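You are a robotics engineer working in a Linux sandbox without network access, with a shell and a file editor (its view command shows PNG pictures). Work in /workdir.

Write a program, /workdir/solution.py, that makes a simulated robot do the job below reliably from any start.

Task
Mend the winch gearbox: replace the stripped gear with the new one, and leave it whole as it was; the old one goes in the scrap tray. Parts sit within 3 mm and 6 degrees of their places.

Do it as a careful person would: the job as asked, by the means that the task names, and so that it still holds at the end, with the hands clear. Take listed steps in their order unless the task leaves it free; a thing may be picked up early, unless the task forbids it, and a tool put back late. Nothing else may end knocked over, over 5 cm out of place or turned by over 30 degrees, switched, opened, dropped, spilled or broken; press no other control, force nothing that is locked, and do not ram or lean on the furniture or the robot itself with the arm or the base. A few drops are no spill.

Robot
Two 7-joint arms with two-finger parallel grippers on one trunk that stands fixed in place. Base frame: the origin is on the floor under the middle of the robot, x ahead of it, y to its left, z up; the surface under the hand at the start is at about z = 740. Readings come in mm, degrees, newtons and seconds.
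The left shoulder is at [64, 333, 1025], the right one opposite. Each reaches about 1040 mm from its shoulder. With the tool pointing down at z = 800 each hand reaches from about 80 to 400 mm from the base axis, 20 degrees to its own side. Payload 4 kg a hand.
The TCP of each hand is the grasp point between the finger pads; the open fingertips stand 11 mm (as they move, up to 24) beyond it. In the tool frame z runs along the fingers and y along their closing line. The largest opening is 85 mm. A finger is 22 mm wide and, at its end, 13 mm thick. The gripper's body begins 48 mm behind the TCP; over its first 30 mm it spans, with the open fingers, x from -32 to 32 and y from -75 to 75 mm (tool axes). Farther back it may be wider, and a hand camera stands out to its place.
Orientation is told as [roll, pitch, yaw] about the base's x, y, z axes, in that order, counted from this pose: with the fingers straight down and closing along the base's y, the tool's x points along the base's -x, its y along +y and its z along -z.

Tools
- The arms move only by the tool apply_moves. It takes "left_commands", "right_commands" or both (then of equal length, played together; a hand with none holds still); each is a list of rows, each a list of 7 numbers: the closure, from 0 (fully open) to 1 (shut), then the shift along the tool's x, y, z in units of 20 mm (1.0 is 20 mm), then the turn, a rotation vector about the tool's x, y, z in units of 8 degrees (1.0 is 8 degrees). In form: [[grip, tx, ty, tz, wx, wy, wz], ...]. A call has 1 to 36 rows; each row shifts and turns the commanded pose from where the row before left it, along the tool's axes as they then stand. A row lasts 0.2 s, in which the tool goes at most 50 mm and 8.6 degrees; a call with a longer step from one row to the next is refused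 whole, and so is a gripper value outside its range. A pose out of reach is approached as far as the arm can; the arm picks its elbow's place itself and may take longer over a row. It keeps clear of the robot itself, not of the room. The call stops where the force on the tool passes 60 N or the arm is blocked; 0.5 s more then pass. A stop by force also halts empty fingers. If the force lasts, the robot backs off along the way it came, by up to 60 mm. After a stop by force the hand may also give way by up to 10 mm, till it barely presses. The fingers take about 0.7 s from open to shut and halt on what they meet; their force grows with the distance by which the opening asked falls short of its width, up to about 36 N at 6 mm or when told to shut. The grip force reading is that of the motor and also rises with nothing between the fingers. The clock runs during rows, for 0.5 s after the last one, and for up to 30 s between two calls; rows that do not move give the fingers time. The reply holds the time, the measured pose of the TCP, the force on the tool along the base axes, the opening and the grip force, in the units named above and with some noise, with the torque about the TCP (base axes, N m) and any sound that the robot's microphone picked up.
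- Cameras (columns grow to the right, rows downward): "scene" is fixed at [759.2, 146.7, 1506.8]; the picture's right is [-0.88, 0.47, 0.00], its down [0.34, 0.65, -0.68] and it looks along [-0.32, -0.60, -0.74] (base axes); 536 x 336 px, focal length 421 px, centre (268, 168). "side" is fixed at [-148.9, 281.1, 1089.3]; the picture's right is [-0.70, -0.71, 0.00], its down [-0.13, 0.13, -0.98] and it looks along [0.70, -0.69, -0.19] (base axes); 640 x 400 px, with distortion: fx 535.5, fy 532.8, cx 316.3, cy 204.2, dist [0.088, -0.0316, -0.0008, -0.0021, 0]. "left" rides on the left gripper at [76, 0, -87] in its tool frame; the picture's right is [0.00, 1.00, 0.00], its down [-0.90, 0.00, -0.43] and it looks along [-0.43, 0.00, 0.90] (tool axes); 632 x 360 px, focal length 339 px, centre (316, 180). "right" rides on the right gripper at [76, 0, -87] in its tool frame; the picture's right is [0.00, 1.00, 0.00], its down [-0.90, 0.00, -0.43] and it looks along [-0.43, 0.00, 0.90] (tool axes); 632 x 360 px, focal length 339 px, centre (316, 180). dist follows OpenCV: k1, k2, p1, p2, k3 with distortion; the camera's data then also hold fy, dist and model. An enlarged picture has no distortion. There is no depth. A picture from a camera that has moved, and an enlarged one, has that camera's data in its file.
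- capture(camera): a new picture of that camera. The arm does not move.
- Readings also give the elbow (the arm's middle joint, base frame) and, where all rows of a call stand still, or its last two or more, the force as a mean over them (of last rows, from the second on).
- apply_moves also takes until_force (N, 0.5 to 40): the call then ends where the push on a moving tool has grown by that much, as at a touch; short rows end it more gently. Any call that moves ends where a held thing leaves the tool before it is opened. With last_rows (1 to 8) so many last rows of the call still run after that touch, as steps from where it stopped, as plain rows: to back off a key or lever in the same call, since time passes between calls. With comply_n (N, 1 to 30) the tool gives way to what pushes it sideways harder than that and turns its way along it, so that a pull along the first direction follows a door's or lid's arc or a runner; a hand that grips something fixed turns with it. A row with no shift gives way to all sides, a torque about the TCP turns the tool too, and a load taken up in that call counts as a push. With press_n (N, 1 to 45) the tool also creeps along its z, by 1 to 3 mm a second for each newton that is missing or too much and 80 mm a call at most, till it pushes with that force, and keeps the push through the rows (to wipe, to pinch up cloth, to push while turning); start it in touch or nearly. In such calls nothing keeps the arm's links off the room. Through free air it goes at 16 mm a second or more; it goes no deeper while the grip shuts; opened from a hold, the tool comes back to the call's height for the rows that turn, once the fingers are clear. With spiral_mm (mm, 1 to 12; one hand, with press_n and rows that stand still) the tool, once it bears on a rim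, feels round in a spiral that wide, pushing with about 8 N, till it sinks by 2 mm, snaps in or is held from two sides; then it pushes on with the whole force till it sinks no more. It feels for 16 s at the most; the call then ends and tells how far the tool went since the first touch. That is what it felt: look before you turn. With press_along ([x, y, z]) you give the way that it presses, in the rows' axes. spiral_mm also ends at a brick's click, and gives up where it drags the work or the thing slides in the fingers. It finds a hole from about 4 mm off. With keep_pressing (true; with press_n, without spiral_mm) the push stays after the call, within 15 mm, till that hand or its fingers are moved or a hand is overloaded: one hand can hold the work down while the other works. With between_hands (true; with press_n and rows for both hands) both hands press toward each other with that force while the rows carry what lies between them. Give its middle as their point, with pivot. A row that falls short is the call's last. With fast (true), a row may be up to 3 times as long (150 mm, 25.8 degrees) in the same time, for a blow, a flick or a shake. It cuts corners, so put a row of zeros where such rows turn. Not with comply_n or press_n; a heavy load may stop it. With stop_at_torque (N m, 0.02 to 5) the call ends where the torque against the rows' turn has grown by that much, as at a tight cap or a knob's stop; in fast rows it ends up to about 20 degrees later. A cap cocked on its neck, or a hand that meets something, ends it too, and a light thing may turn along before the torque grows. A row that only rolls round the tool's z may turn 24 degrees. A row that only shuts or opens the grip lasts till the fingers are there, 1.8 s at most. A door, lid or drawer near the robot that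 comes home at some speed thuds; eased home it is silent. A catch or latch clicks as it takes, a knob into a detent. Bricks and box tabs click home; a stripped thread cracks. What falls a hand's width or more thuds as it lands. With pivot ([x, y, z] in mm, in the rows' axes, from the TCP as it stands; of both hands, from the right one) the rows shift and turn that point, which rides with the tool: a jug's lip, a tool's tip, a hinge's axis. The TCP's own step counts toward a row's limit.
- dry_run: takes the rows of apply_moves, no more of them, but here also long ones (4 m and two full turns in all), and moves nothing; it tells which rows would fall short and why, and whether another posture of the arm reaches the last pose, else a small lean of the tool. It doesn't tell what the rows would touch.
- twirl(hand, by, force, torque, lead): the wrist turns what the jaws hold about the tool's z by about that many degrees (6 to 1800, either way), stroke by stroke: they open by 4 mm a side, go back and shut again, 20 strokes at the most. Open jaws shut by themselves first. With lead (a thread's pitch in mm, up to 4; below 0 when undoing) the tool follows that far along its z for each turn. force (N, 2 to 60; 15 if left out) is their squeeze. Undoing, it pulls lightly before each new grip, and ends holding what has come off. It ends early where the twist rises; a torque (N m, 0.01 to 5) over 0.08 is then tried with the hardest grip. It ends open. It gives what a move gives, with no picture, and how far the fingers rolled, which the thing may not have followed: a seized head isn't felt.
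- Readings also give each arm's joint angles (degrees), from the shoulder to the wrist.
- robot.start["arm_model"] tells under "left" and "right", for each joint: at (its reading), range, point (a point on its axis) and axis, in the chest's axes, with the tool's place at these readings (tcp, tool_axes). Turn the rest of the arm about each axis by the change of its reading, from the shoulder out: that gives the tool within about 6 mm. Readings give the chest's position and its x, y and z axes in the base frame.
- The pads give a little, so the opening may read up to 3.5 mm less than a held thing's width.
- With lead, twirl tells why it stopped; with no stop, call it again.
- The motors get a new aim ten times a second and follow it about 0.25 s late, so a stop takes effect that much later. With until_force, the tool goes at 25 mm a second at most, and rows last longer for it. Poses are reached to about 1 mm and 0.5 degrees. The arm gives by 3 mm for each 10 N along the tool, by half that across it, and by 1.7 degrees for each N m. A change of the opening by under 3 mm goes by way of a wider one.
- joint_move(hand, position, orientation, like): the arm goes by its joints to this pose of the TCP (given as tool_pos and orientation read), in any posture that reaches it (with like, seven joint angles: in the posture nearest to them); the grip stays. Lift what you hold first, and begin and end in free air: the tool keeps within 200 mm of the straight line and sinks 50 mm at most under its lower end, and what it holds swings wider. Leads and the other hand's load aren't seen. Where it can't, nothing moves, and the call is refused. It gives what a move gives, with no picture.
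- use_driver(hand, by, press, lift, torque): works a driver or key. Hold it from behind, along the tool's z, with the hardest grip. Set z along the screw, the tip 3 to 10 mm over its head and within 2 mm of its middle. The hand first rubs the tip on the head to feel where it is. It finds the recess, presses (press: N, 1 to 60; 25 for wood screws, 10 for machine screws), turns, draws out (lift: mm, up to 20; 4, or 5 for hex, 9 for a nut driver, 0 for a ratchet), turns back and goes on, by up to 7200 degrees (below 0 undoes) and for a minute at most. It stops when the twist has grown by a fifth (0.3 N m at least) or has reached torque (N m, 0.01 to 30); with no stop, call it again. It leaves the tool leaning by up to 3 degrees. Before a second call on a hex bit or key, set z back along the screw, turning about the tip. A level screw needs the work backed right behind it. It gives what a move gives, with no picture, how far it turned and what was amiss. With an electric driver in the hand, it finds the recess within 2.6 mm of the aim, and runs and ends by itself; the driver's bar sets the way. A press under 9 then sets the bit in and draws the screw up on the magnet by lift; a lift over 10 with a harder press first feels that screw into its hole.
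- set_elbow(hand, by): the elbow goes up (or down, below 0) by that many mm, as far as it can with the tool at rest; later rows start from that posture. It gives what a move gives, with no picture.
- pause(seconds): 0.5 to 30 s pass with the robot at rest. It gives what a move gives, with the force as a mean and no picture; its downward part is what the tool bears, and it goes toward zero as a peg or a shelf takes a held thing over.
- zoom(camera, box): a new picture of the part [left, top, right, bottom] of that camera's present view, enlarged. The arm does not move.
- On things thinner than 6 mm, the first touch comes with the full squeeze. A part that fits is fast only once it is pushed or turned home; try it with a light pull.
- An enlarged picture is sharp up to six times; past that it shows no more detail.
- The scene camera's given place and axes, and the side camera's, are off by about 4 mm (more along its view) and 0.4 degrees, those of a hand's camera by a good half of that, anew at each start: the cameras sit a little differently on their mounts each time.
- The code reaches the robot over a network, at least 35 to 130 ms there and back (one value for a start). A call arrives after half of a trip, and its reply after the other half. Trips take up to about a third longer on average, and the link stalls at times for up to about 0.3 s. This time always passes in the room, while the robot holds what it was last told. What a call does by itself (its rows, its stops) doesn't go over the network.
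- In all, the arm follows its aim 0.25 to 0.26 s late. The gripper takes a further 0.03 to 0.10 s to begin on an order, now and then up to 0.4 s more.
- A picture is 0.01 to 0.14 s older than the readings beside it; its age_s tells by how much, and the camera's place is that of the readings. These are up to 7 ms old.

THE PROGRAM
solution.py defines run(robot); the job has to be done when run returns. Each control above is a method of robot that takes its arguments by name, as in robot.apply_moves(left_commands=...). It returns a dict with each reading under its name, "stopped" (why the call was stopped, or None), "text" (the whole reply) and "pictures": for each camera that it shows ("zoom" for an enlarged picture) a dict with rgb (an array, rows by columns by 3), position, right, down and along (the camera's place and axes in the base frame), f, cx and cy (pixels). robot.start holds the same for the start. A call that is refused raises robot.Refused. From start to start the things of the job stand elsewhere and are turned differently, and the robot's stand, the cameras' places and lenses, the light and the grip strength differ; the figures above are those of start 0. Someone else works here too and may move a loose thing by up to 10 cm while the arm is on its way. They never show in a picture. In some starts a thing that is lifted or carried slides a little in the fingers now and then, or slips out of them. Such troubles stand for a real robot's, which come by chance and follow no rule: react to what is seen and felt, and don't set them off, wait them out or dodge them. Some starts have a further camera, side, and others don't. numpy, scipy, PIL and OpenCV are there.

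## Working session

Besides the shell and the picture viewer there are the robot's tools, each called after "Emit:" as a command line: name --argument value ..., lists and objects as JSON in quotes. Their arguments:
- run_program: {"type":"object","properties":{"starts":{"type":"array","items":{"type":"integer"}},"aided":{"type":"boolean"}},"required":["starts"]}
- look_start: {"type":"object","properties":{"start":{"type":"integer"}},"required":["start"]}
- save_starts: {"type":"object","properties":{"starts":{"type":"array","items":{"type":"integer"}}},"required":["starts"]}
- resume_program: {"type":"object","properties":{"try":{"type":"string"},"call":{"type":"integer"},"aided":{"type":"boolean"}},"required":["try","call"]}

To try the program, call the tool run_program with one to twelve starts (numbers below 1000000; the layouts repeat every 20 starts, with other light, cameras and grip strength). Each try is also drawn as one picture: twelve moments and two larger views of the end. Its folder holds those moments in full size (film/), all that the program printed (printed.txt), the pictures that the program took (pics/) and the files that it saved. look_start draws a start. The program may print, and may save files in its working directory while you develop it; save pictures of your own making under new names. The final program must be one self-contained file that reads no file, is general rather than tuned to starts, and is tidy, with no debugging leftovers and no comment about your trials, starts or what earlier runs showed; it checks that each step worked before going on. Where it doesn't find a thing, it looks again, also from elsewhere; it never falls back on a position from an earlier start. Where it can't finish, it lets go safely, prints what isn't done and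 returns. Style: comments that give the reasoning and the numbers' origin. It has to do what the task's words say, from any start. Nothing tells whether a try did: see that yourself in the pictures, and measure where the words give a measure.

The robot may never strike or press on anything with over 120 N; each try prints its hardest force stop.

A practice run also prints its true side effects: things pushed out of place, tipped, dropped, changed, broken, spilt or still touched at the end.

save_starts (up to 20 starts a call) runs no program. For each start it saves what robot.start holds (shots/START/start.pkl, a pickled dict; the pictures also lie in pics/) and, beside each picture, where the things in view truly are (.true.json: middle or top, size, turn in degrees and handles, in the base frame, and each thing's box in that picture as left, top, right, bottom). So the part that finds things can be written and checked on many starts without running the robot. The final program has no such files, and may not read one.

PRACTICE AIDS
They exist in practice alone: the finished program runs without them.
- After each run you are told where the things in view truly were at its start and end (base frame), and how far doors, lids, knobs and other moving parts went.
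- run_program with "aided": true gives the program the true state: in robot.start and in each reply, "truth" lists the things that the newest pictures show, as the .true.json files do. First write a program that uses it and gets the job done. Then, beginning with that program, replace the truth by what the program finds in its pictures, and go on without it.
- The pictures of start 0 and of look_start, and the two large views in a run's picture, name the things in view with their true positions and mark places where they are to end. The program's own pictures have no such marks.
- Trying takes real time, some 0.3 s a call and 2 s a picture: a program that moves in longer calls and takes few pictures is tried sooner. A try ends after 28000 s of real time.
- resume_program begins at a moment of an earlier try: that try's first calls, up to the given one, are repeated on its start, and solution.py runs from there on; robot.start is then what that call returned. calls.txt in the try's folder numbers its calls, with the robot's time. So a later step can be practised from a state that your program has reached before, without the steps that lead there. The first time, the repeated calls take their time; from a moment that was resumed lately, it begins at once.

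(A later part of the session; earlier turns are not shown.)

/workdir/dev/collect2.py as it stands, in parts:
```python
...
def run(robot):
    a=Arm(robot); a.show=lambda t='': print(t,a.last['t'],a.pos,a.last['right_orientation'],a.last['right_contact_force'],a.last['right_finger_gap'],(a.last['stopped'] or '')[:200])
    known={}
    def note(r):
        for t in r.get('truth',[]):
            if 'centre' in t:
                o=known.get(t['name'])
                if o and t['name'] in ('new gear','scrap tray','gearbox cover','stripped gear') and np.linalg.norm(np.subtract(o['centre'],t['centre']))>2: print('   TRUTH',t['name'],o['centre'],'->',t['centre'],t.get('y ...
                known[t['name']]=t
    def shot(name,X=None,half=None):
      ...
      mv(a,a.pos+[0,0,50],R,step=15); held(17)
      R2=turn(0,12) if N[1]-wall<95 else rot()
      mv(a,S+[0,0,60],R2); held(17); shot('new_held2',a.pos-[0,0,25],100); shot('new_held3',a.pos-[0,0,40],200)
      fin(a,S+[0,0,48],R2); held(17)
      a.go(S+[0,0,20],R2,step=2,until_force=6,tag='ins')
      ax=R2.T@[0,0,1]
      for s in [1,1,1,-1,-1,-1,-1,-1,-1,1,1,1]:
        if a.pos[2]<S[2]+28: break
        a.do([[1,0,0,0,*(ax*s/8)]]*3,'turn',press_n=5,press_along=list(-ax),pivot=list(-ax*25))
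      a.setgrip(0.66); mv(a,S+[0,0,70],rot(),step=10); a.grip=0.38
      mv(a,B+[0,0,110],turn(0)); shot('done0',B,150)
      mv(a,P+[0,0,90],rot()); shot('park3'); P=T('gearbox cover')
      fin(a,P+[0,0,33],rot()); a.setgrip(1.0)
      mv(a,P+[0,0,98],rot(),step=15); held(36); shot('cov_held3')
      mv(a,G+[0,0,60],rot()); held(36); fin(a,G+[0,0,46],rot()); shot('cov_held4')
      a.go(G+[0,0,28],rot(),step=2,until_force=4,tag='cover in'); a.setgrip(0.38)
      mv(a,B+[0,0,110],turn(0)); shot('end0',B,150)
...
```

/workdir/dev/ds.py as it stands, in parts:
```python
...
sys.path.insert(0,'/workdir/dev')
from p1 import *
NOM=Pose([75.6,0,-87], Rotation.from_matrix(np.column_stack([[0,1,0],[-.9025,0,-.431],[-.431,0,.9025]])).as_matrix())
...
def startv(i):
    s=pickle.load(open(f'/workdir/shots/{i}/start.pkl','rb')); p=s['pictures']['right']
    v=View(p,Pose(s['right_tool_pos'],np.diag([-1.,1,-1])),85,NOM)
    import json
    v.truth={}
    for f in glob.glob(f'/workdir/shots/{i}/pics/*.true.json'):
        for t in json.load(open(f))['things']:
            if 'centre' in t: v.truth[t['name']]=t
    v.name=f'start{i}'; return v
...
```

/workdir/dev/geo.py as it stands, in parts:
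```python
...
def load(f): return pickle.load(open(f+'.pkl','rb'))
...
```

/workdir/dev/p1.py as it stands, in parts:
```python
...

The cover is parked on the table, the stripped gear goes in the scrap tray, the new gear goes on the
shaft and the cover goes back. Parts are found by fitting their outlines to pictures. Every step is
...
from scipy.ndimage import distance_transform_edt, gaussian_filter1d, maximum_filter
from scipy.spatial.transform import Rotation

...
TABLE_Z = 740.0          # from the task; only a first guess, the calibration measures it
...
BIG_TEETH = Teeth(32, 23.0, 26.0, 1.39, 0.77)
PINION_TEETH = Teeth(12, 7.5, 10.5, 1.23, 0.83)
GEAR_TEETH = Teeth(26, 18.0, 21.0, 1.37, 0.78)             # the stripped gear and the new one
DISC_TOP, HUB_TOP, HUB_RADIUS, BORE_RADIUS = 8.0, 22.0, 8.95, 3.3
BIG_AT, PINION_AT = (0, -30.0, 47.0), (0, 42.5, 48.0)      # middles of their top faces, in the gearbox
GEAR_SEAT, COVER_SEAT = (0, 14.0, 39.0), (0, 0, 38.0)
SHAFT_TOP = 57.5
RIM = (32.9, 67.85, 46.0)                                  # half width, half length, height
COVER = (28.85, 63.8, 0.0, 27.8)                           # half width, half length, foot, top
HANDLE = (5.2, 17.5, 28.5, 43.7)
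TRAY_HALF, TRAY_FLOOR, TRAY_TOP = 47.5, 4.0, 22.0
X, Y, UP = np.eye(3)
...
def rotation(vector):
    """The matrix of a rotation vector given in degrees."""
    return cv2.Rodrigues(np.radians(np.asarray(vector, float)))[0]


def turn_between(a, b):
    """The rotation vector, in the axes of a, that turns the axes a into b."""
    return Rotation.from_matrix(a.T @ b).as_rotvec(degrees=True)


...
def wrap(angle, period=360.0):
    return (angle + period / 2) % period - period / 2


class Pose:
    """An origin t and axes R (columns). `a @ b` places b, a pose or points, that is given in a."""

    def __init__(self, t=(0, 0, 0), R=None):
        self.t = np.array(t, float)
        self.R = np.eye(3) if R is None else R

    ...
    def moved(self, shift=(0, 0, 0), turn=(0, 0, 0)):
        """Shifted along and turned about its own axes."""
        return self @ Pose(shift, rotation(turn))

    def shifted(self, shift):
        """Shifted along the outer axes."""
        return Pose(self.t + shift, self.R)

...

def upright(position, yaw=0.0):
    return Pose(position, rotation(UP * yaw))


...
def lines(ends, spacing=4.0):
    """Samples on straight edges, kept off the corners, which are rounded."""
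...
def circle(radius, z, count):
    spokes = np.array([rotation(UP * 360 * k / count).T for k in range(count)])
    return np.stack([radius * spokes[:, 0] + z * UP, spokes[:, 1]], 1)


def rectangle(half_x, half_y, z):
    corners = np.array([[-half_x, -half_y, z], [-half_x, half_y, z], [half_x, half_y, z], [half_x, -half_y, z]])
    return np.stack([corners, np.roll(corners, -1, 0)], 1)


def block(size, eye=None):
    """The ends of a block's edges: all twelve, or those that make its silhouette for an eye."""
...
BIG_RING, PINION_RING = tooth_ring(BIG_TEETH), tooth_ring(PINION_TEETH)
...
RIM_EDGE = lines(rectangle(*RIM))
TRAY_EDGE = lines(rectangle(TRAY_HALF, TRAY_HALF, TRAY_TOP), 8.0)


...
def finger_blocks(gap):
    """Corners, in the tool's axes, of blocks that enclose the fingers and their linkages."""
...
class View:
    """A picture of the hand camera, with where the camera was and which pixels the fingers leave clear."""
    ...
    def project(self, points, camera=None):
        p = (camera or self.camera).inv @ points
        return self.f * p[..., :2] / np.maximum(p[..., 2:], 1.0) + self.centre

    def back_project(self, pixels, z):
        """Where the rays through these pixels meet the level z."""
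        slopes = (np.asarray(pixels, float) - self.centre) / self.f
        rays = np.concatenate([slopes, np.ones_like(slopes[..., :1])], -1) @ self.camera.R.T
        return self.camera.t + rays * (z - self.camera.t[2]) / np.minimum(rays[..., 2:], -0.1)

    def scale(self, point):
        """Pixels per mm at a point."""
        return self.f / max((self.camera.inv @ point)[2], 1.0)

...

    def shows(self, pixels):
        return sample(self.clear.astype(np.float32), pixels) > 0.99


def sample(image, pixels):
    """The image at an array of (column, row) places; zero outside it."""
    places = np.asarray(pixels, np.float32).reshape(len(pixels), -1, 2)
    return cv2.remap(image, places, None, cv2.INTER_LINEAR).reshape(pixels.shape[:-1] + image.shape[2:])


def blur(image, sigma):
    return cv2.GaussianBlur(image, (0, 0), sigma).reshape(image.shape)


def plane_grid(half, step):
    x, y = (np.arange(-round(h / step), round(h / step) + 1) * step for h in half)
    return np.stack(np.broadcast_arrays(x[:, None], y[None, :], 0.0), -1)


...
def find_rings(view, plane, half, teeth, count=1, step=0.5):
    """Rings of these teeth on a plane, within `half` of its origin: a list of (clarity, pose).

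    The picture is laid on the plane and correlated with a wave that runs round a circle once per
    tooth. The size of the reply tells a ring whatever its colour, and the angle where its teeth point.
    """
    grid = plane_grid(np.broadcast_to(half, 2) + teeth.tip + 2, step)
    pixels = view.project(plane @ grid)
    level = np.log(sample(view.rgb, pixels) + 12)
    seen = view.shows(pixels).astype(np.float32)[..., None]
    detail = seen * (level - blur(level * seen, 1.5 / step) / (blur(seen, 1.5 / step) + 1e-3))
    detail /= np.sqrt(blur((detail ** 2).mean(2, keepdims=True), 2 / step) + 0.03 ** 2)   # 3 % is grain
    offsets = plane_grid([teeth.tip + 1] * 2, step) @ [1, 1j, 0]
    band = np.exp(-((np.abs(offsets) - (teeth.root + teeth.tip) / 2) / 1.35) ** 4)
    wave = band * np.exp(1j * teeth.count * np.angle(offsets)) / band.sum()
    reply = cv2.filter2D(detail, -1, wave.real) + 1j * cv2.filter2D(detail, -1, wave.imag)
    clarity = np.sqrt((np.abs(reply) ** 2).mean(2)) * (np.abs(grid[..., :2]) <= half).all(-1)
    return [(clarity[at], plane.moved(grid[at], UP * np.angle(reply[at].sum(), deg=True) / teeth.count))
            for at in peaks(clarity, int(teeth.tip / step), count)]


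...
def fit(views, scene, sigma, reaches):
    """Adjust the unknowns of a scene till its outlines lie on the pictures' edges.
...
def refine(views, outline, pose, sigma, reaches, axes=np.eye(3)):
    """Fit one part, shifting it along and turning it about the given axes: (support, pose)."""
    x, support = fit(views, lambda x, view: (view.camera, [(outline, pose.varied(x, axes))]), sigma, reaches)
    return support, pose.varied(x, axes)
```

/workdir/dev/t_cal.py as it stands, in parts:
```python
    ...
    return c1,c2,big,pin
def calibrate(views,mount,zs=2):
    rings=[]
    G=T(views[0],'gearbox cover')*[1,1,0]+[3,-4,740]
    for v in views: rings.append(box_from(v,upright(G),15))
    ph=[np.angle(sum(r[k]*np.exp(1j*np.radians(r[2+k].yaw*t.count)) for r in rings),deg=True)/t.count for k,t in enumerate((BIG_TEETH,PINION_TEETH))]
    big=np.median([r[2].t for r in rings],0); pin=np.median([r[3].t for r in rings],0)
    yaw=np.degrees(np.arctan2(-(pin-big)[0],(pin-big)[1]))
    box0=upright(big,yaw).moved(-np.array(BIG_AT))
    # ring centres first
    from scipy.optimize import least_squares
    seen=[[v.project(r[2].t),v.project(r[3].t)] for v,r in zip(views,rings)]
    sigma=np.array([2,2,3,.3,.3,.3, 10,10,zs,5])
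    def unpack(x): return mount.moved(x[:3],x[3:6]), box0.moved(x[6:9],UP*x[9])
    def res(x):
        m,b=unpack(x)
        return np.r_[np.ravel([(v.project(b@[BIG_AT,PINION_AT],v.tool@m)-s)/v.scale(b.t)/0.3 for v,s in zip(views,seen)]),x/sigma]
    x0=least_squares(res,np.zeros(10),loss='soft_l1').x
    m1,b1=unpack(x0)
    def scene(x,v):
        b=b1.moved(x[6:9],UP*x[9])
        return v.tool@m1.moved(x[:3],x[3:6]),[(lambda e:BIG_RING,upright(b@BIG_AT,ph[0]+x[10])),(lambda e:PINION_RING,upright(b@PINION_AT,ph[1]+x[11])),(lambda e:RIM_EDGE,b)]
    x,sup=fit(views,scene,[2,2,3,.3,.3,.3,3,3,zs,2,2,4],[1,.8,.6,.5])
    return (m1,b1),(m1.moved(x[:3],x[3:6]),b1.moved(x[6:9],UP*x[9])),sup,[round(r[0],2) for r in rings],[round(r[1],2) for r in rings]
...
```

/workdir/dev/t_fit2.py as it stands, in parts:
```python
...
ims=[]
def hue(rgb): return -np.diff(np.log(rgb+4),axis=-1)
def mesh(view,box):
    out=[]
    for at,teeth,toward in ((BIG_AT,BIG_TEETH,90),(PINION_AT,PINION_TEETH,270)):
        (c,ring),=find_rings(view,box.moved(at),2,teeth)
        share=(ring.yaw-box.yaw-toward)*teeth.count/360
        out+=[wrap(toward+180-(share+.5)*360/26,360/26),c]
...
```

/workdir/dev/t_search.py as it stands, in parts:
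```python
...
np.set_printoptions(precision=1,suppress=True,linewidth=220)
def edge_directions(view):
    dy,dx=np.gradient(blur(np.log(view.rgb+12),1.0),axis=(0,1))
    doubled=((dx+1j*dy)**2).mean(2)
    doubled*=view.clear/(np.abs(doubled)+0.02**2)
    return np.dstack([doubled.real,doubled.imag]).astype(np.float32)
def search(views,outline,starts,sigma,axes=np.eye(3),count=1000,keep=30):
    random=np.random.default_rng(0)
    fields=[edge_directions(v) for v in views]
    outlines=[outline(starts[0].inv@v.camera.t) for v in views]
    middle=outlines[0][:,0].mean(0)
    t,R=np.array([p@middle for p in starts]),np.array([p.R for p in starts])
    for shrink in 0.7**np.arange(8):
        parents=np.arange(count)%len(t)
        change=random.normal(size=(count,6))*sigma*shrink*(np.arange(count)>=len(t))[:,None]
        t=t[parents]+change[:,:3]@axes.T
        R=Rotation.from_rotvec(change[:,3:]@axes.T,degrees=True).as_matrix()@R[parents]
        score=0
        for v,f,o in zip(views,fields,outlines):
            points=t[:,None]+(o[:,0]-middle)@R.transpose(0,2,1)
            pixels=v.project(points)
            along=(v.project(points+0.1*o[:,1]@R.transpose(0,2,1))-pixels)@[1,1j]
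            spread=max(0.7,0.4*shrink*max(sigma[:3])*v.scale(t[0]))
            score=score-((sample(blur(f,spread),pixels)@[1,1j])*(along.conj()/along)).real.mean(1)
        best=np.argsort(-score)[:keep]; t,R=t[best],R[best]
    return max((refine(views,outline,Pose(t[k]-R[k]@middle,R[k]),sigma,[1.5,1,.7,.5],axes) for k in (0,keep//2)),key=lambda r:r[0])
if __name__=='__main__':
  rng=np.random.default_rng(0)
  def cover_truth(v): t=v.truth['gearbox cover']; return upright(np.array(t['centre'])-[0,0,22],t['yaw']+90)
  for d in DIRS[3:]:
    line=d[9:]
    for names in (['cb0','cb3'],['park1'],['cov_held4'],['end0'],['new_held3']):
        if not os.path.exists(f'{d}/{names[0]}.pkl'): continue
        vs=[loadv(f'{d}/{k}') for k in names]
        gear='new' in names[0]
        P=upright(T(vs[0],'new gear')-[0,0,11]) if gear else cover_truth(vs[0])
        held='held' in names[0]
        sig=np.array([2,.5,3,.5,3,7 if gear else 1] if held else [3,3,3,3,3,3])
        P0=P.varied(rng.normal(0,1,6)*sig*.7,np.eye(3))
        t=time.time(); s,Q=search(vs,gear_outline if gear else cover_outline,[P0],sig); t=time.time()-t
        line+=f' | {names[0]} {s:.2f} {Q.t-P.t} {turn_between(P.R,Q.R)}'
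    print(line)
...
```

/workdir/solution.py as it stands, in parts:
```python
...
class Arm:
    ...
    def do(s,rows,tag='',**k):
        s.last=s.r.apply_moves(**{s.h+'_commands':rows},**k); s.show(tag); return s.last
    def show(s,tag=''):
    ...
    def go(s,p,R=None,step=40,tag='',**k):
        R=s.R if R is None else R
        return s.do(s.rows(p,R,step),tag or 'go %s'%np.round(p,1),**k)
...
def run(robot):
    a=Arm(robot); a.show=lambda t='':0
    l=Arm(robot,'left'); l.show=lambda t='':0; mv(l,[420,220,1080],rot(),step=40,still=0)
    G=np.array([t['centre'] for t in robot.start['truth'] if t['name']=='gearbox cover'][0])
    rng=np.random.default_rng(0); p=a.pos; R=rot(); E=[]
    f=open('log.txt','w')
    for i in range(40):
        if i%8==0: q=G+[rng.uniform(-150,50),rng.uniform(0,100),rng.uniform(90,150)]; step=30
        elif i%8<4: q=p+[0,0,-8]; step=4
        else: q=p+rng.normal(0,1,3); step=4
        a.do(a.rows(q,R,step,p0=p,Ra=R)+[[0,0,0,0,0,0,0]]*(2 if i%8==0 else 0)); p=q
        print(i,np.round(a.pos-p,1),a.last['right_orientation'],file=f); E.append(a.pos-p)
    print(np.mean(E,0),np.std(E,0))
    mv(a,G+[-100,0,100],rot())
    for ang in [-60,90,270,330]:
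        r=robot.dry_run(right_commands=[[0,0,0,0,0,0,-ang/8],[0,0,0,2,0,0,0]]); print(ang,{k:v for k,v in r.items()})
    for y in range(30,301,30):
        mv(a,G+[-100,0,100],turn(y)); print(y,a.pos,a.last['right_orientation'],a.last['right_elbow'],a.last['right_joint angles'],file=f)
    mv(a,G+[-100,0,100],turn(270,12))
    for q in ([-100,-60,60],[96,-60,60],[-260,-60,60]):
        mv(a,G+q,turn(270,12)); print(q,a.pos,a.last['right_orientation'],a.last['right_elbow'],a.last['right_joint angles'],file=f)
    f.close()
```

```bash
cd /workdir && python - <<'EOF'
s=open('dev/p1.py').read()
s=s.replace('''TRAY_EDGE = lines(rectangle(TRAY_HALF, TRAY_HALF, TRAY_TOP), 8.0)
''','')
s=s.replace('''def plane_grid(half, step):''','''def hue(rgb):
    """The log ratios of red to green and of green to blue, which shade changes little."""
    return -np.diff(np.log(rgb + 4), axis=-1)


def plane_grid(half, step):''')
s=s.replace('''    def shows(self, pixels):
        return sample(self.clear.astype(np.float32), pixels) > 0.99
''','''    def shows(self, pixels):
        return sample(self.clear.astype(np.float32), pixels) > 0.99

    def colours(self, points):
        """The colours seen at these points, and which of the points are in sight."""
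        pixels = self.project(points)
        return sample(self.rgb, pixels), self.shows(pixels)
''')
s=s.replace('''    pixels = view.project(plane @ grid)
    level = np.log(sample(view.rgb, pixels) + 12)
    seen = view.shows(pixels).astype(np.float32)[..., None]
''','''    rgb, seen = view.colours(plane @ grid)
    level, seen = np.log(rgb + 12), seen.astype(np.float32)[..., None]
''')
s+='''

def edge_directions(view):
    """At each pixel the direction across its edge as a doubled angle, so that light and dark may swap."""
    down, right = np.gradient(blur(np.log(view.rgb + 12), 1.0), axis=(0, 1))
    doubled = ((right + 1j * down) ** 2).mean(2)
    doubled *= view.clear / (np.abs(doubled) + 0.02 ** 2)
    return np.dstack([doubled.real, doubled.imag]).astype(np.float32)


def search(views, outline, starts, sigma, axes=np.eye(3), count=1500, keep=60):
    """Like refine, from farther off: scatter poses about the best ones, ever more narrowly."""
    random = np.random.default_rng(0)
    fields = [edge_directions(view) for view in views]
    outlines = [outline(starts[0].inv @ view.camera.t) for view in views]
    middle = outlines[0][:, 0].mean(0)
    t, R = np.array([pose @ middle for pose in starts]), np.array([pose.R for pose in starts])
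    for shrink in 0.7 ** np.arange(8):
        change = random.normal(size=(count, 6)) * sigma * shrink
        change[:len(t)] = 0
        parents = np.arange(count) % len(t)
        t = t[parents] + change[:, :3] @ axes.T
        R = Rotation.from_rotvec(change[:, 3:] @ axes.T, degrees=True).as_matrix() @ R[parents]
        mismatch = 0
        for view, field, samples in zip(views, fields, outlines):
            points = t[:, None] + (samples[:, 0] - middle) @ R.transpose(0, 2, 1)
            pixels = view.project(points)
            along = (view.project(points + 0.1 * samples[:, 1] @ R.transpose(0, 2, 1)) - pixels) @ [1, 1j]
            across = sample(blur(field, 0.5 + 0.3 * shrink * max(sigma[:3]) * view.scale(t[0])), pixels) @ [1, 1j]
            mismatch = mismatch + (across * along.conj() / along).real.mean(1)
        best = np.argsort(mismatch)[:keep]
        t, R = t[best], R[best]
    return best_of(refine(views, outline, pose, sigma, (1.5, 1, 0.7), axes)
                   for pose in (starts[0], Pose(t[0] - R[0] @ middle, R[0])))


def best_of(findings):
    """The best of some (score, pose) pairs."""
    return max(findings, key=lambda finding: finding[0], default=(0.0, None))
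'''
open('dev/p1.py','w').write(s)
EOF
cat > dev/p1b.py <<'EOF'


# ---------------------------------------------------------------- finding things in pictures

def find_box(view, big_gear):
    """The gearbox whose big gear is near this point, if the pinion is seen at its distance beside it."""
    clarity, big = best_of(find_rings(view, upright(big_gear), 12, BIG_TEETH))
    if clarity < 0.2:
        return None
    apart = PINION_AT[1] - BIG_AT[1]
    for clarity, pinion in find_rings(view, upright(big.t + UP * (PINION_AT[2] - BIG_AT[2])), 80, PINION_TEETH, 4):
        line = pinion.t - big.t
        if clarity > 0.25 and abs(np.linalg.norm(line) - apart) < 4:
            return upright(big.t, np.degrees(np.arctan2(-line[0], line[1]))).moved(-np.array(BIG_AT))
    return None


def calibrate(views, mount, box):
    """The camera's true mount and the gearbox's pose, from views of it from several sides.

    A first fit to the middles of the two fixed gears brings the outlines near enough for a fit to edges.
    """
    sigma = np.array([2, 2, 3, 0.3, 0.3, 0.3, 10, 10, 1, 5])      # mount: as the task gives it; then the box

    def unpack(x):
        return mount.moved(x[:3], x[3:6]), box.moved(x[6:9], UP * x[9])

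    gears = ((BIG_AT, BIG_TEETH, BIG_RING), (PINION_AT, PINION_TEETH, PINION_RING))
    rings = [[best_of(find_rings(view, box.moved(at), 10, teeth))[1] or box.moved(at) for at, teeth, _ in gears]
             for view in views]

    def misses(x):
        mount, box = unpack(x)
        errors = [(view.project(box @ at, view.tool @ mount) - view.project(ring.t)) / view.scale(ring.t)
                  for view, seen in zip(views, rings) for ring, (at, _, _) in zip(seen, gears)]
        return np.concatenate([np.ravel(errors) / 0.3, x / sigma])

    mount, box = unpack(least_squares(misses, np.zeros(10), loss="soft_l1").x)
    phases = [np.angle(sum(np.exp(1j * np.radians(ring.yaw * teeth.count)) for ring in seen), deg=True) / teeth.count
              for seen, (_, teeth, _) in zip(zip(*rings), gears)]

    def scene(x, view):
        mount, box = unpack(x)
        parts = [(lambda eye, ring=ring: ring, upright(box @ at, phase + turn))
                 for (at, _, ring), phase, turn in zip(gears, phases, x[10:])]
        return view.tool @ mount, parts + [(lambda eye: RIM_EDGE, box)]

    x, support = fit(views, scene, [*sigma, 2, 4], (1, 0.8, 0.6, 0.5))
    return (support, *unpack(x))


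def find_table_edge(view, box):
    """The y of the table's right edge, where the wall is: the sharpest long line beside the gearbox."""
    grid = plane_grid((130, 90), 2.0) + box.t + [-150, -170, 0]
    rgb, seen = view.colours(grid)
    seen = cv2.erode(seen.astype(np.uint8), np.ones((1, 9)))
    slope = gaussian_filter1d(np.log(rgb + 12), 1, axis=1, order=1) * seen[..., None]
    sharpness = np.linalg.norm(np.median(slope, 0), axis=-1)
    return grid[0, sharpness.argmax(), 1] if sharpness.max() > 0.1 else None


def find_tray(view, plane, wood):
    """The red square of the tray's size on a plane: (share of it that is seen red, pose)."""
    step = 2.0
    grid = plane_grid((300, 300), step)
    rgb, seen = view.colours(plane @ grid)
    tint = hue(rgb) - wood
    red = np.where(tint[..., 0] > 0.4 + np.maximum(tint[..., 1], 0), 1, -1) * seen      # orange cloth isn't
    findings = []
    for yaw in range(0, 90, 5):
        reach = np.abs(plane_grid((80, 80), step) @ rotation(UP * yaw)).max(-1)
        square = 2.0 * (reach < TRAY_HALF) - (reach < TRAY_HALF + 8)
        match = cv2.filter2D(red.astype(np.float32), -1, square / np.abs(square).sum())
        at = np.unravel_index(match.argmax(), match.shape)
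        findings.append((match[at], plane.moved(grid[at] - UP * TRAY_TOP, UP * yaw)))
    return best_of(findings)
EOF
cat > dev/p2.py <<'EOF'


# ---------------------------------------------------------------- the arm

DOWN = np.diag([-1.0, 1.0, -1.0])      # the tool's axes when its orientation reads zero
OPEN = 85.0
LEAST_YAW = -55.0                      # the wrist's last joint goes about once round from here upward


class Setback(Exception):
    """A step went wrong; the message tells how."""


def tool_pose(position, yaw=0.0, lean=0.0):
    """Fingers down. The lean is about their closing line and takes the wrist to the camera's side."""
    return upright(position, yaw) @ Pose(R=rotation(-lean * Y) @ DOWN)


def wrist_yaw(tool):
    return (tool.yaw - LEAST_YAW) % 360 + LEAST_YAW


def way(start, goal, step=25.0):
    """Poses on the straight way to a goal, one for each row, that never cross the wrist's end stop."""
    first, last = (np.array([*pose.t, wrist_yaw(pose), *turn_between(tool_pose(pose.t, pose.yaw).R, pose.R)])
                   for pose in (start, goal))
    change = last - first
    turn = abs(change[3]) + np.linalg.norm(change[4:])
    count = int(max(np.linalg.norm(change[:3]) / step, turn / 7.5)) + 1
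    return [tool_pose(p[:3], p[3]).moved(turn=p[4:]) for p in np.linspace(first, last, count + 1)[1:]]


def hand_points(gap):
    """Points all over the outside of the hand and wrist, in the tool's axes."""
    fingers = [(corners[:, None] + corners).reshape(-1, 3) / 2 for corners in finger_blocks(gap)]
    body = [circle(radius, z, 12)[:, 0] for radius, z in ((32, -48), (48, -100), (48, -230), (70, -260), (70, -350))]
    camera = block((16, 16, -16, 16)).reshape(-1, 3) + [76, 0, -87]
    return np.concatenate([*fingers, *body, camera])


def distance_to(points, pose, size):
    """The least distance from these points to a block; below zero if one is inside."""
    local = pose.inv @ points - UP * (size[2] + size[3]) / 2
    beyond = np.abs(local) - [size[0], size[1], (size[3] - size[2]) / 2]
    return (np.linalg.norm(np.maximum(beyond, 0), axis=-1) + np.minimum(beyond.max(-1), 0)).min()


class Hand:
    """Moves one hand. Rows count on from the commanded pose, so that is kept beside the measured one."""

    def __init__(self, robot, side):
        self.robot, self.side = robot, side
        self.read(robot.start)
        self.aim, self.closure = self.pose, 0.0
        self.least_gap = -np.inf                   # a held part keeps the fingers wider than this

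    def read(self, reply):
        turn = Rotation.from_euler("xyz", reply[f"{self.side}_orientation"], degrees=True)
        self.pose = Pose(reply[f"{self.side}_tool_pos"], turn.as_matrix() @ DOWN)
        self.gap = reply[f"{self.side}_finger_gap"]

    def commands(self, poses):
        steps = [before.inv @ after for before, after in zip([self.aim] + poses, poses)]
        rows = [[self.closure, *step.t / 20, *turn_between(np.eye(3), step.R) / 8] for step in steps]
        return {f"{self.side}_commands": np.array(rows).tolist()}

    def reaches(self, *goals):
        poses = []
        for start, goal in zip((self.aim, *goals), goals):
            poses += way(start, goal, 40)[::-4][::-1]
        return "every row is in reach" in self.robot.dry_run(**self.commands(poses[:36]))["text"]

    def play(self, poses, **options):
        """Pass through the poses, a row for each. Tells whether the hand got to the last one."""
        for first in range(0, len(poses), 36):
            batch = poses[first:first + 36]
            reply = self.robot.apply_moves(**self.commands(batch), **options)
            self.read(reply)
            miss = batch[-1].inv @ self.pose
            short = np.linalg.norm(miss.t) > 8 or np.linalg.norm(turn_between(batch[-1].R, self.pose.R)) > 3
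            halted = bool(reply["stopped"]) or short
            self.aim = self.pose if halted or "press_n" in options else batch[-1]
            if self.gap < self.least_gap:
                raise Setback("the part slipped out of the fingers")
            if halted:
                return False
        return True

    def follow(self, poses):
        """Move through free air. Two rows at rest end it, so that pictures agree with the reading."""
        if not self.play(poses + poses[-1:] * 2):
            raise Setback("the hand was held up on its way")

    def move(self, goal, step=25.0):
        self.follow(way(self.aim, goal, step))

    def settle(self, goal):
        """Move to a pose and trim out the millimetre or so that a move misses by."""
        self.move(goal, 10)
        for _ in range(6):
            miss = goal.t - self.pose.t
            if np.linalg.norm(miss * [1, 1, 0.5]) < 0.5:
                break
            self.play([self.aim.shifted(0.7 * miss)])
        self.aim = goal

    def feel(self, goal, force, step=3.0):
        """Move gently. Tells whether the hand touched something on the way."""
        return not self.play(way(self.aim, goal, step), until_force=force)

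    def press(self, poses, force, **options):
        """Push straight down with this force while passing through the poses."""
        self.play(poses, press_n=force, press_along=(-UP @ self.aim.R).tolist(), **options)

    def open(self, width):
        self.least_gap, self.closure = -np.inf, 1 - min(width / OPEN, 1)
        self.play([self.aim])

    def shut_on(self, width):
        self.closure = 1.0
        self.play([self.aim])
        if not width - 4.5 < self.gap < width + 3:       # the pads give by up to 3.5 mm
            raise Setback("the fingers did not shut on the part")
        self.least_gap = self.gap - 4
EOF
cat > dev/p3.py <<'EOF'


# ---------------------------------------------------------------- the job

TRIES = 6
LOOK_HEIGHT = 100.0                    # of the TCP over a part: there it is in the middle of the picture
CARRY_HEIGHT = 72.0                    # of a carried part over the table: clear of the gears and the cloths
EMPTY_HEIGHT = 100.0                   # of the empty fingers: clear of the cover's handle too
MOTOR = ((30, 0, 0), (32, 56, 0, 36))  # the motor and the drum stand out from the gearbox's side
GEAR = (GEAR_TEETH.tip, GEAR_TEETH.tip, 0.0, HUB_TOP)


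class Part:
    """A loose part, where it was seen last, and how it can be gripped: (yaw of the hand on it, width)."""

    def __init__(self, name, outline, blocks, grip_height, grips):
        self.name, self.outline, self.blocks = name, outline, blocks
        self.grip_height, self.grips = grip_height, grips
        self.corners = np.concatenate([block(size).reshape(-1, 3) for size in blocks])
        self.pose = None

    def holds(self):
        """Poses of the tool on the part: (pose, width, lean). The fingertips end 4 mm over the shoulder."""
        for yaw, width in self.grips:
            for lean in (0, 12, -12, 24, -24):
                yield tool_pose(UP * self.grip_height, yaw, lean).moved(-UP * (19 + 0.1 * abs(lean))), width, lean

    def sits_at(self, seat):
        """Within half of the task's 3 mm and 6 degrees."""
        return np.linalg.norm(self.pose.t - seat.t) < 1.5 and self.pose.tilt < 3


def new_gear_part(name):
    return Part(name, gear_outline, [GEAR], 17.0, [(yaw, 2 * HUB_RADIUS) for yaw in range(0, 360, 15)])


class Job:
    def __init__(self, robot):
        self.robot, self.hand = robot, Hand(robot, "right")
        self.lens = robot.start["pictures"]["right"]
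        axes = np.column_stack([self.lens[name] for name in ("right", "down", "along")])
        self.mount = self.hand.pose.inv @ Pose(self.lens["position"], Rotation.from_matrix(axes).as_matrix())
        self.cover = Part("cover", cover_outline, [COVER, HANDLE], 36.0,
                          [(yaw, 2 * HANDLE[0 if yaw % 180 else 1]) for yaw in (0, 90, 180, 270)])
        self.old_gear, self.new_gear = new_gear_part("stripped gear"), new_gear_part("new gear")
        self.box = self.tray = self.wood = self.gear_seat = None
        self.table, self.wall = TABLE_Z, -np.inf
        self.load = self.hold = None               # the part in the hand, and its pose in the tool's axes

    # ------------------------------------------------------------ getting about

    def clearance(self, tool, gap, but):
        """The room between the hand and the wall, the table and the things on it, save one part."""
        points = tool @ hand_points(gap)
        blocks = [(self.box, (*RIM[:2], 0, RIM[2])), (self.box.moved(MOTOR[0]), MOTOR[1])]
        blocks += [(part.pose, size) for part in (self.cover, self.old_gear, self.new_gear)
                   if part.pose and part is not but for size in part.blocks]
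        if self.tray:
            blocks += [(self.tray.moved(turn=UP * yaw).moved(X * TRAY_HALF), (2, TRAY_HALF, 0, TRAY_TOP))
                       for yaw in (0, 90, 180, 270)]
        return min(points[:, 1].min() - self.wall, points[:, 2].min() - self.table,
                   *(distance_to(points, pose, size) for pose, size in blocks))

    def travel(self, goal):
        """Go up, across and down. Where the hand would sweep near the wall, it turns farther out."""
        points, height = hand_points(OPEN * (1 - self.hand.closure)), EMPTY_HEIGHT
        if self.load:
            points = np.concatenate([hand_points(self.hand.gap), self.hold @ self.load.corners])
            height = CARRY_HEIGHT
        start = self.hand.aim
        across = [start] + way(start, goal)
        room = [(pose @ points)[:, 1].min() - self.wall for pose in across]
        if min(room) < min(room[0], room[-1], 10) - 1:
            out, back = (pose.shifted(Y * max(0, self.wall + 115 - pose.t[1])) for pose in (start, goal))
            across = [start] + way(start, out) + way(out, back) + way(back, goal)
        across = [pose.shifted(UP * max(0, self.table + height - (pose @ points)[:, 2].min())) for pose in across]
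        poses = way(start, across[0], 15) + across[:1]
        for before, after in zip(across, across[1:]):
            poses += way(before, after, 30)
        self.hand.follow(poses + across[-1:] + way(across[-1], goal, 15))

    def stand(self, position, yaw=0.0, lean=0.0):
        """Take the camera to a place, or as near as the wall and the robot's own trunk allow."""
        self.travel(tool_pose(np.maximum(position, [240, self.wall + 85, 0]), yaw, lean))

    def look(self, point=None, radius=None):
        """A view from where the hand is: the whole of it, or enlarged to this radius about a point."""
        if point is None:
            picture = self.robot.capture(camera="right")["pictures"]["right"]
        else:
            whole = View(self.lens, self.hand.pose, self.hand.gap, self.mount)
            size = np.array(whole.clear.shape[::-1])
            half = np.clip(radius * whole.scale(point), 40, size / 2)
            middle = np.clip(whole.project(point), half, size - half)
            box = [int(edge) for edge in (*(middle - half), *(middle + half))]
            picture = self.robot.zoom(camera="right", box=box)["pictures"]["zoom"]
        return View(picture, self.hand.pose, self.hand.gap, self.mount)

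    def overviews(self, near=None):
        """Wide views, one after the other: about a point if one is given, then all round the gearbox."""
        places = [] if near is None else [np.array([near[0] - 40, near[1], self.table + 220])]
        places += [self.box.t + offset for offset in ((-250, 30, 300), (0, -20, 240), (-40, 120, 260), (-220, -40, 200))]
        self.hand.open(OPEN)
        for place in places:
            self.stand(place)
            yield self.look()

    # ------------------------------------------------------------ finding things

    def find_gearbox(self):
        home = self.hand.aim.t
        level = self.table + BIG_AT[2]
        for offset in ((0, 0, 0), (140, 0, 0), (140, 100, 0), (0, 100, 0), (260, 50, 0)):    # not toward the wall
            self.stand(np.minimum(home + offset, [620, np.inf, 1040]))
            view = self.look()
            ahead = upright(view.back_project(view.centre, level))
            for _, ring in find_rings(view, ahead, (230, 330), BIG_TEETH, 3, 0.8):
                box = find_box(self.look(ring.t, 100), ring.t)
                if box and self.measure_gearbox(box):
                    return
        raise Setback("the gearbox was not found")

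    def measure_gearbox(self, box):
        """Views turned, leant and shifted part the camera's errors from those of the gearbox's place."""
        middle, views = box @ (UP * RIM[2]), []
        for offset, yaw, lean in (((0, 10, 100), -30, 0), ((0, 10, 125), 45, 0), ((0, 70, 110), 0, 0),
                                  ((-25, 0, 100), 0, 22), ((0, 0, 110), 0, 0)):
            self.stand(middle + offset, yaw, lean)
            views.append(self.look(middle, 85))
        support, mount, box = calibrate(views, self.mount, box)
        if support > 0.5:
            self.mount, self.box, self.table = mount, box, box.t[2]
            self.cover.pose, self.old_gear.pose = box.moved(COVER_SEAT), box.moved(GEAR_SEAT)
        return support > 0.5

    def survey(self):
        """Find the wall, the colour of the table and the tray."""
        for view in self.overviews():
            if self.wood is None:
                rgb, seen = view.colours(plane_grid((140, 140), 4) + self.box.t)
                self.wood = np.median(hue(rgb)[seen], 0)
            edge = find_table_edge(view, self.box)
            if edge is not None:
                self.wall = edge
                self.spot_tray(view)
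                return
        raise Setback("the table's edge was not found")

    def spot_tray(self, view):
        plane = upright(view.back_project(view.centre, self.table + TRAY_TOP))
        share, tray = find_tray(view, plane, self.wood)
        if share > 0.55:
            self.tray = tray
        return share > 0.55

    def find_tray(self):
        if not any(self.spot_tray(view) for view in self.overviews(self.tray and self.tray.t)):
            raise Setback("the scrap tray was not found")

    def looks_like(self, gear, view, face):
        """The stripped gear is brass, far less blue than the wood; the new one is white."""
        rgb, seen = view.colours(face @ circle(14, 0, 24)[:, 0])
        return seen.any() and (np.median(hue(rgb)[seen, 1]) > self.wood[1] + 0.25) == (gear is self.old_gear)

    def gear_places(self, gear):
        """Where a gear may be: where it was last, then wherever a wide view shows teeth of its colour."""
        if gear.pose:
            yield gear.pose @ (UP * DISC_TOP)
        for view in self.overviews(gear.pose and gear.pose.t):
            ahead = upright(view.back_project(view.centre, self.table + DISC_TOP))
            for clarity, ring in find_rings(view, ahead, (230, 330), GEAR_TEETH, 4, 0.8):
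                if clarity > 0.2 and self.looks_like(gear, view, ring):
                    yield ring.t

    def find_gear(self, gear):
        for place in self.gear_places(gear):
            self.stand(place + UP * LOOK_HEIGHT)
            view = self.look(place, 45)
            support, pose = best_of(refine([view], gear_outline, ring.moved(-UP * DISC_TOP), [3, 3, 5, 3, 3, 3],
                                           (1.5, 1, 1, 0.7, 0.5))
                                    for _, ring in find_rings(view, upright(place), 20, GEAR_TEETH, 2))
            if support > 0.5 and self.looks_like(gear, view, pose.moved(UP * DISC_TOP)):
                gear.pose = pose
                return
        raise Setback(f"the {gear.name} was not found")

    def find_cover(self):
        middle, views = self.cover.pose @ (UP * COVER[3]), []
        for offset, lean in (((-45, 30, 85), 20), ((0, 0, LOOK_HEIGHT), 0)):
            self.stand(middle + offset, 0, lean)
            views.append(self.look(middle, 85))
        support, pose = search(views, cover_outline, [self.cover.pose], np.array([2, 2, 2, 2, 2, 2]))
        if support < 0.55:
            raise Setback("the cover was not found")
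        self.cover.pose = pose

    def parking_place(self, part):
        """A bare patch of table for a part, near the gearbox and well out from the wall."""
        step = 2.5
        grid = plane_grid((200, 280), step)
        points = self.box @ grid
        outside = np.ceil((np.array(part.blocks[0][:2]) + 12) / step).astype(int)
        bare = np.zeros(points.shape[:2], bool)
        for view in self.overviews(self.box.t + Y * 150):
            rgb, seen = view.colours(points)
            tint = cv2.medianBlur(np.abs(hue(rgb) - self.wood).max(-1), 5)
            bare |= seen & ((tint < 0.16) | (rgb[..., 0] > 245)) & (points[..., 1] > self.wall + 30)
            fits = cv2.erode(bare.astype(np.uint8), np.ones(2 * outside + 1), borderValue=0) > 0
            if fits.any():
                places = points[fits]
                wish = self.box.t + [30, 170, 0]
                return Pose(places[np.linalg.norm(places - wish, axis=1).argmin()], self.box.R)
        raise Setback(f"there is no room on the table for the {part.name}")

    # ------------------------------------------------------------ handling things

    def choose_hold(self, part, seat):
        """The plainest hold that is in reach and has room, where the part lies and at its seat."""
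        choices = []
        for hold, width, lean in part.holds():
            tools = [pose @ hold for pose in (part.pose, seat) if pose]
            room = min(self.clearance(tool, width + 12, part) for tool in tools)
            cost = sum(abs(wrist_yaw(tool)) / 10 + (180 - tool.tilt) / 2 for tool in tools) + abs(lean) / 2
            if room > -2:
                choices.append((cost + 20 * max(0, 4 - room), hold, width, tools))
        for _, hold, width, tools in sorted(choices, key=lambda choice: choice[0]):
            if self.hand.reaches(*tools):
                return hold, width
        raise Setback(f"the hand cannot get at the {part.name}")

    def pick(self, part, seat=None):
        hold, width = self.choose_hold(part, seat)
        self.hand.open(width + 12)
        self.travel(part.pose.moved(UP * 45) @ hold)
        view = self.look(part.pose @ (UP * part.blocks[0][3]), part.blocks[0][1] + 15)
        support, pose = refine([view], part.outline, part.pose, [1, 1, 1, 1, 1, 1], (1.5, 1, 0.7))
        if support < 0.45:
            raise Setback(f"the {part.name} has been moved")
        part.pose = pose
        self.hand.settle(pose.moved(UP * 16) @ hold)
        if self.hand.feel(pose @ hold, 5) and np.linalg.norm((pose @ hold).t - self.hand.pose.t) > 4:
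            raise Setback(f"the fingers met something over the {part.name}")
        self.hand.shut_on(width)
        centred = self.hand.pose.inv @ pose
        centred.t[1] = 0                           # the fingers centre what they grip
        self.load, self.hold = part, centred
        if self.hand.feel(self.hand.aim.shifted(pose.R @ UP * 22), 20, 4):
            raise Setback(f"the {part.name} is stuck")

    def tool_for(self, pose):
        """The tool's pose that puts the held part at this pose."""
        return pose @ self.hold.inv

    def check_hold(self):
        """The part may have slid down between the pads or turned: see how it is held now."""
        part, pose = self.load, self.hand.pose @ self.hold
        view = self.look(pose @ (UP * part.blocks[0][3]), part.blocks[0][1] + 20)
        sigma = np.array([1.5, 0.4, 2.5, 0.5, 2, 1 if part is self.cover else 6])
        support, pose = search([view], part.outline, [pose], sigma, upright(pose.t, self.hand.pose.yaw).R)
        if support > 0.55:
            self.hold = self.hand.pose.inv @ pose

    def let_go(self):
        """Open a little, so as not to sweep anything, and draw the fingers straight up."""
        if self.load:
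            self.load.pose, self.load = self.hand.pose @ self.hold, None
        self.hand.open(self.hand.gap + 12)
        self.hand.move(self.hand.aim.shifted(UP * 30), 10)

    def set_down(self, pose):
        """Lower the held part from just over a pose till it touches, and let go."""
        self.travel(self.tool_for(pose).shifted(UP * 28))
        self.hand.feel(self.tool_for(pose).shifted(-UP * 8), 4)
        self.let_go()

    def insert(self, seat, entry):
        """Lower the held part to its seat. It meets the shaft or the rim at the height `entry` over that."""
        def height():
            return (self.hand.pose @ self.hold).t[2] - seat.t[2]

        tool = self.tool_for(seat)
        self.hand.settle(tool.shifted(UP * (entry + 3)))
        self.hand.feel(tool.shifted(-UP * 3), 5, 2)
        if height() > entry - 4:
            self.hand.press([self.hand.aim] * 3, 8, spiral_mm=3)
        if height() > 1.5:
            start = self.hand.aim @ self.hold
            swing = 1 if self.load is self.cover else 7
            turns = swing * np.sin(np.linspace(0, 2 * np.pi, 25))
            self.hand.press([self.tool_for(start.moved(turn=UP * turn)) for turn in turns], 5)
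        self.let_go()

    # ------------------------------------------------------------ the steps
    # Each step looks first. It returns True if it sees its work done, and else does the work once.

    def take_cover_off(self):
        self.find_cover()
        cover = self.cover
        room = distance_to(cover.pose @ lines(block(COVER))[:, 0], self.box, (*RIM[:2], 0, RIM[2]))
        if cover.pose.tilt < 5 and cover.pose.t[2] < self.table + 6 and room > 5:
            return True
        place = self.parking_place(cover)
        self.pick(cover)
        self.set_down(place)
        return False

    def scrap_old_gear(self):
        gear = self.old_gear
        self.find_gear(gear)
        self.gear_seat = self.gear_seat or upright(self.box @ GEAR_SEAT, gear.pose.yaw)
        if not self.spot_tray(self.look()):
            self.find_tray()
        inside = self.tray.inv @ gear.pose @ (UP * DISC_TOP)
        if np.abs(inside[:2]).max() < TRAY_HALF - 8 and inside[2] < TRAY_TOP + 5:
            return True
        self.pick(gear)
        for _ in range(TRIES):
            tray = self.tray
            place = upright(tray @ (UP * TRAY_FLOOR))
            place.t[1] = np.clip(self.wall + 72, place.t[1], place.t[1] + 15)
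            place.R = (tool_pose(place.t) @ self.hold).R
            self.travel(self.tool_for(place).shifted(UP * CARRY_HEIGHT))
            if not self.spot_tray(self.look()):
                raise Setback("the scrap tray has been moved")
            if np.linalg.norm(self.tray.t - tray.t) < 8:
                break
        self.set_down(place)
        return False

    def fit_new_gear(self):
        gear = self.new_gear
        self.find_gear(gear)
        if gear.sits_at(self.gear_seat):
            return True
        self.pick(gear)

        def meshing():
            """The old gear's teeth showed how the new ones must stand; take the tooth that suits the wrist."""
            pitch = 360 / GEAR_TEETH.count
            turns = round(wrap(-self.tool_for(self.gear_seat).yaw) / pitch)
            return self.gear_seat.moved(turn=UP * turns * pitch)

        self.travel(self.tool_for(meshing()).shifted(UP * 32))
        self.check_hold()
        self.insert(meshing(), SHAFT_TOP - GEAR_SEAT[2])
        return False

    def put_cover_back(self):
        cover, seat = self.cover, self.box.moved(COVER_SEAT)
        self.find_cover()
        if cover.sits_at(seat):
            return True
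        self.pick(cover, seat)
        self.travel(self.tool_for(seat).shifted(UP * 34))
        self.check_hold()
        self.insert(seat, BIG_AT[2] - COVER_SEAT[2])
        return False

    def recover(self):
        """After a setback, put down what is still held and rise clear."""
        if self.load and self.hand.gap > self.hand.least_gap:
            self.hand.feel(self.hand.aim.shifted(-UP * 90), 4)
        self.let_go()

    def do(self, step):
        trouble = "it did not end as it should"
        for _ in range(TRIES):
            try:
                if step():
                    return
            except Setback as setback:
                trouble = setback
                self.recover()
        raise Setback(trouble)


def run(robot):
    job = Job(robot)
    steps = [("taking the cover off", job.take_cover_off), ("scrapping the stripped gear", job.scrap_old_gear),
             ("fitting the new gear", job.fit_new_gear), ("putting the cover back", job.put_cover_back)]
    try:
        left = Hand(robot, "left")
        left.move(left.aim.shifted([0, 260, 30]), 40)          # out of the right arm's way
        job.find_gearbox()
        job.survey()
        while steps:
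            job.do(steps[0][1])
            steps.pop(0)
        print("The gearbox is mended.")
    except Setback as setback:
        print(f"Stopped, as {setback}. Not done:", ", ".join(name for name, _ in steps))
EOF
sed -i 's/^from scipy.spatial.transform import Rotation/from scipy.optimize import least_squares\nfrom scipy.spatial.transform import Rotation/' dev/p1.py
cat > dev/log.py <<'EOF'


# ================= DEV ONLY
import pickle, time, traceback, functools
np.set_printoptions(precision=1, suppress=True, linewidth=200)
_L = dict(f=None, n=0, truth={}, t=0, depth=0, job=None)
def log(*a):
    if _L['f'] is None: _L['f'] = open('log.txt', 'w')
    print('%6.1f ' % _L['t'] + ' ' * _L['depth'] + ' '.join(str(x) for x in a), file=_L['f'], flush=True)
def _s(v):
    if isinstance(v, Pose): return f'<{v.t} y{v.yaw:.1f} t{min(v.tilt,180-v.tilt) if v.tilt>150 else v.tilt:.1f}>'
    if isinstance(v, Part): return v.name
    if isinstance(v, View): return getattr(v, 'name', 'view')
    if isinstance(v, (tuple, list)): return '(' + ','.join(_s(x) for x in v[:4]) + ')'
    if isinstance(v, (float, np.floating)): return '%.2f' % v
    if callable(v): return getattr(v, '__name__', 'f')
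    return str(v)[:60]
def _wrap(owner, name, args=True):
    f = owner[name] if isinstance(owner, dict) else getattr(owner, name, None)
    if f is None: return
    @functools.wraps(f)
    def g(*a, **k):
        shown = a if isinstance(owner, dict) else a[1:]
        if not isinstance(owner, dict): log('>', name, *[_s(x) for x in shown])
        _L['depth'] += 1; t0 = time.process_time()
        try: r = f(*a, **k)
        except Setback as e:
            if not hasattr(e, 'seen'): e.seen = 1; log('SETBACK', e)
            raise
        finally: _L['depth'] -= 1
        if r is not None or isinstance(owner, dict): log('<', name, _s(shown[0]) if isinstance(owner, dict) else '', _s(r), 'cpu %.1f' % (time.process_time() - t0))
        return r
    if isinstance(owner, dict): owner[name] = g
    else: setattr(owner, name, g)
for _n in ('find_box', 'calibrate', 'find_table_edge', 'find_tray', 'refine', 'search', 'find_handles', 'fit_gear'):
    if _n in globals(): _wrap(globals(), _n)
for _n in [n for n, f in vars(Job).items() if callable(f) and n not in ('__init__', 'clearance', 'travel', 'stand', 'look', 'overviews', 'tool_for', 'looks_like', 'gear_places', 'cover_places', 'do', 'spot_tray', 'obstacles')]:
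    _wrap(Job, _n)
_look = Job.look
def _dev_look(self, *a, **k):
    _L['job'] = self
    v = _look(self, *a, **k); _L['n'] += 1; v.name = 'v%02d' % _L['n']
    p = dict(rgb=v.rgb.astype(np.uint8), f=v.f, cx=v.centre[0] + .5, cy=v.centre[1] + .5, tool=(v.tool.t, v.tool.R), gap=self.hand.gap,
             mount=(self.mount.t, self.mount.R), truth=dict(_L['truth']), wood=self.wood, box=self.box and (self.box.t, self.box.R), wall=self.wall)
    pickle.dump(p, open(v.name + '.pkl', 'wb')); log('look', v.name, v.rgb.shape[:2], _s(v.tool))
    return v
Job.look = _dev_look
class _Spy:
    def __init__(s, r): s.r = r; s.start = r.start; s.Refused = r.Refused; s.note(r.start); s.n = 0
    def note(s, r):
        for t in r.get('truth', None) or []:
            if 'centre' in t:
                o = _L['truth'].get(t['name'])
                if t['name'] in ('new gear', 'scrap tray', 'gearbox cover', 'stripped gear') and (not o or np.linalg.norm(np.subtract(o['centre'], t['centre'])) > 1.5):
                    log('   TRUTH', t['name'], t['centre'], 'yaw', t.get('yaw'), 'tilt', t.get('tilt'))
                _L['truth'][t['name']] = t
    def __getattr__(s, name):
        f = getattr(s.r, name)
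        def g(**k):
            r = f(**k); s.n += 1; _L['t'] = r.get('t', _L['t']); s.note(r)
            if name == 'dry_run': log('dry', 'every row is in reach' in r['text'] or r['text'][:150])
            elif 'right_tool_pos' in r and name not in ('capture', 'zoom'):
                o = {a: b for a, b in k.items() if 'commands' not in a and a != 'press_along'}
                j = _L['job']; eg = '' if not j else ' elb %.0f' % (r['right_elbow'][1] - j.wall)
                log('#%d' % s.n, len(k.get('right_commands', [])), o or '', r['right_tool_pos'], r['right_orientation'], 'F', r['right_contact_force'], 'gap', r['right_finger_gap'], eg,
                    (r['stopped'] or '')[:130], 'REACH' if 'out of reach' in r['text'] else '', r['text'][-260:].replace('\n', ' ') if 'spiral_mm' in k else '')
            return r
        return g
_run = run
def run(robot):
    try: _run(_Spy(robot))
    except Exception: log(traceback.format_exc()); raise
    log('END')
EOF
cat > dev/build.sh <<'EOF'
cd /workdir; cat dev/p1.py dev/p1b.py dev/p2.py dev/p3.py > dev/sol.py
if [ "$1" = final ]; then cp dev/sol.py solution.py; else cat dev/sol.py dev/log.py $1 > solution.py; fi
python -c "import solution" && wc -l dev/sol.py
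EOF
sed -i 's/^from p1 import \*/from sol import */' dev/ds.py; bash dev/build.sh
```

```text
967 dev/sol.py
```

Emit:
run_program --starts '[0]' --aided true

```text
start 0: the program ran to its end; ended at 187 s after 123 calls; force stops 0; side effects: none; picture: runs/013_start0/film.png
truly, at the start (base frame, mm): new gear middle [376.0, -360.0, 751.0], turned 163.0 degrees; gearbox cover middle [538.0, -442.0, 800.0], turned -90.0 degrees; stripped gear middle [538.0, -428.0, 790.0], turned -90.0 degrees; scrap tray top [353.0, -489.0, 744.0], turned 45.0 degrees; folded orange t-shirt middle [405.0, -202.0, 771.0], turned -89.0 degrees; microfiber cloth middle [594.0, -54.0, 759.0]; scrap tray middle [353.0, -489.0, 751.0], turned 45.0 degrees; folded orange t-shirt middle [408.0, -198.0, 750.0], turned -91.0 degrees; scrap cup middle [758.0, -38.0, 770.0], turned -100.0 degrees
truly, at the end (base frame, mm): new gear middle [538.0, -428.0, 790.0], turned 159.0 degrees; gearbox cover middle [538.0, -442.0, 800.0], turned -90.0 degrees; stripped gear middle [351.0, -490.0, 755.0], turned -86.0 degrees; scrap tray top [353.0, -489.0, 744.0], turned 45.0 degrees; scrap tray middle [353.0, -489.0, 751.0], turned 45.0 degrees; gearbox leaflet middle [786.0, -339.0, 873.0], turned -89.0 degrees; folded orange t-shirt middle [405.0, -202.0, 771.0], turned -89.0 degrees; folded orange t-shirt middle [408.0, -198.0, 750.0], turned -91.0 degrees; microfiber cloth middle [594.0, -54.0, 759.0]
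The gearbox is mended.
```

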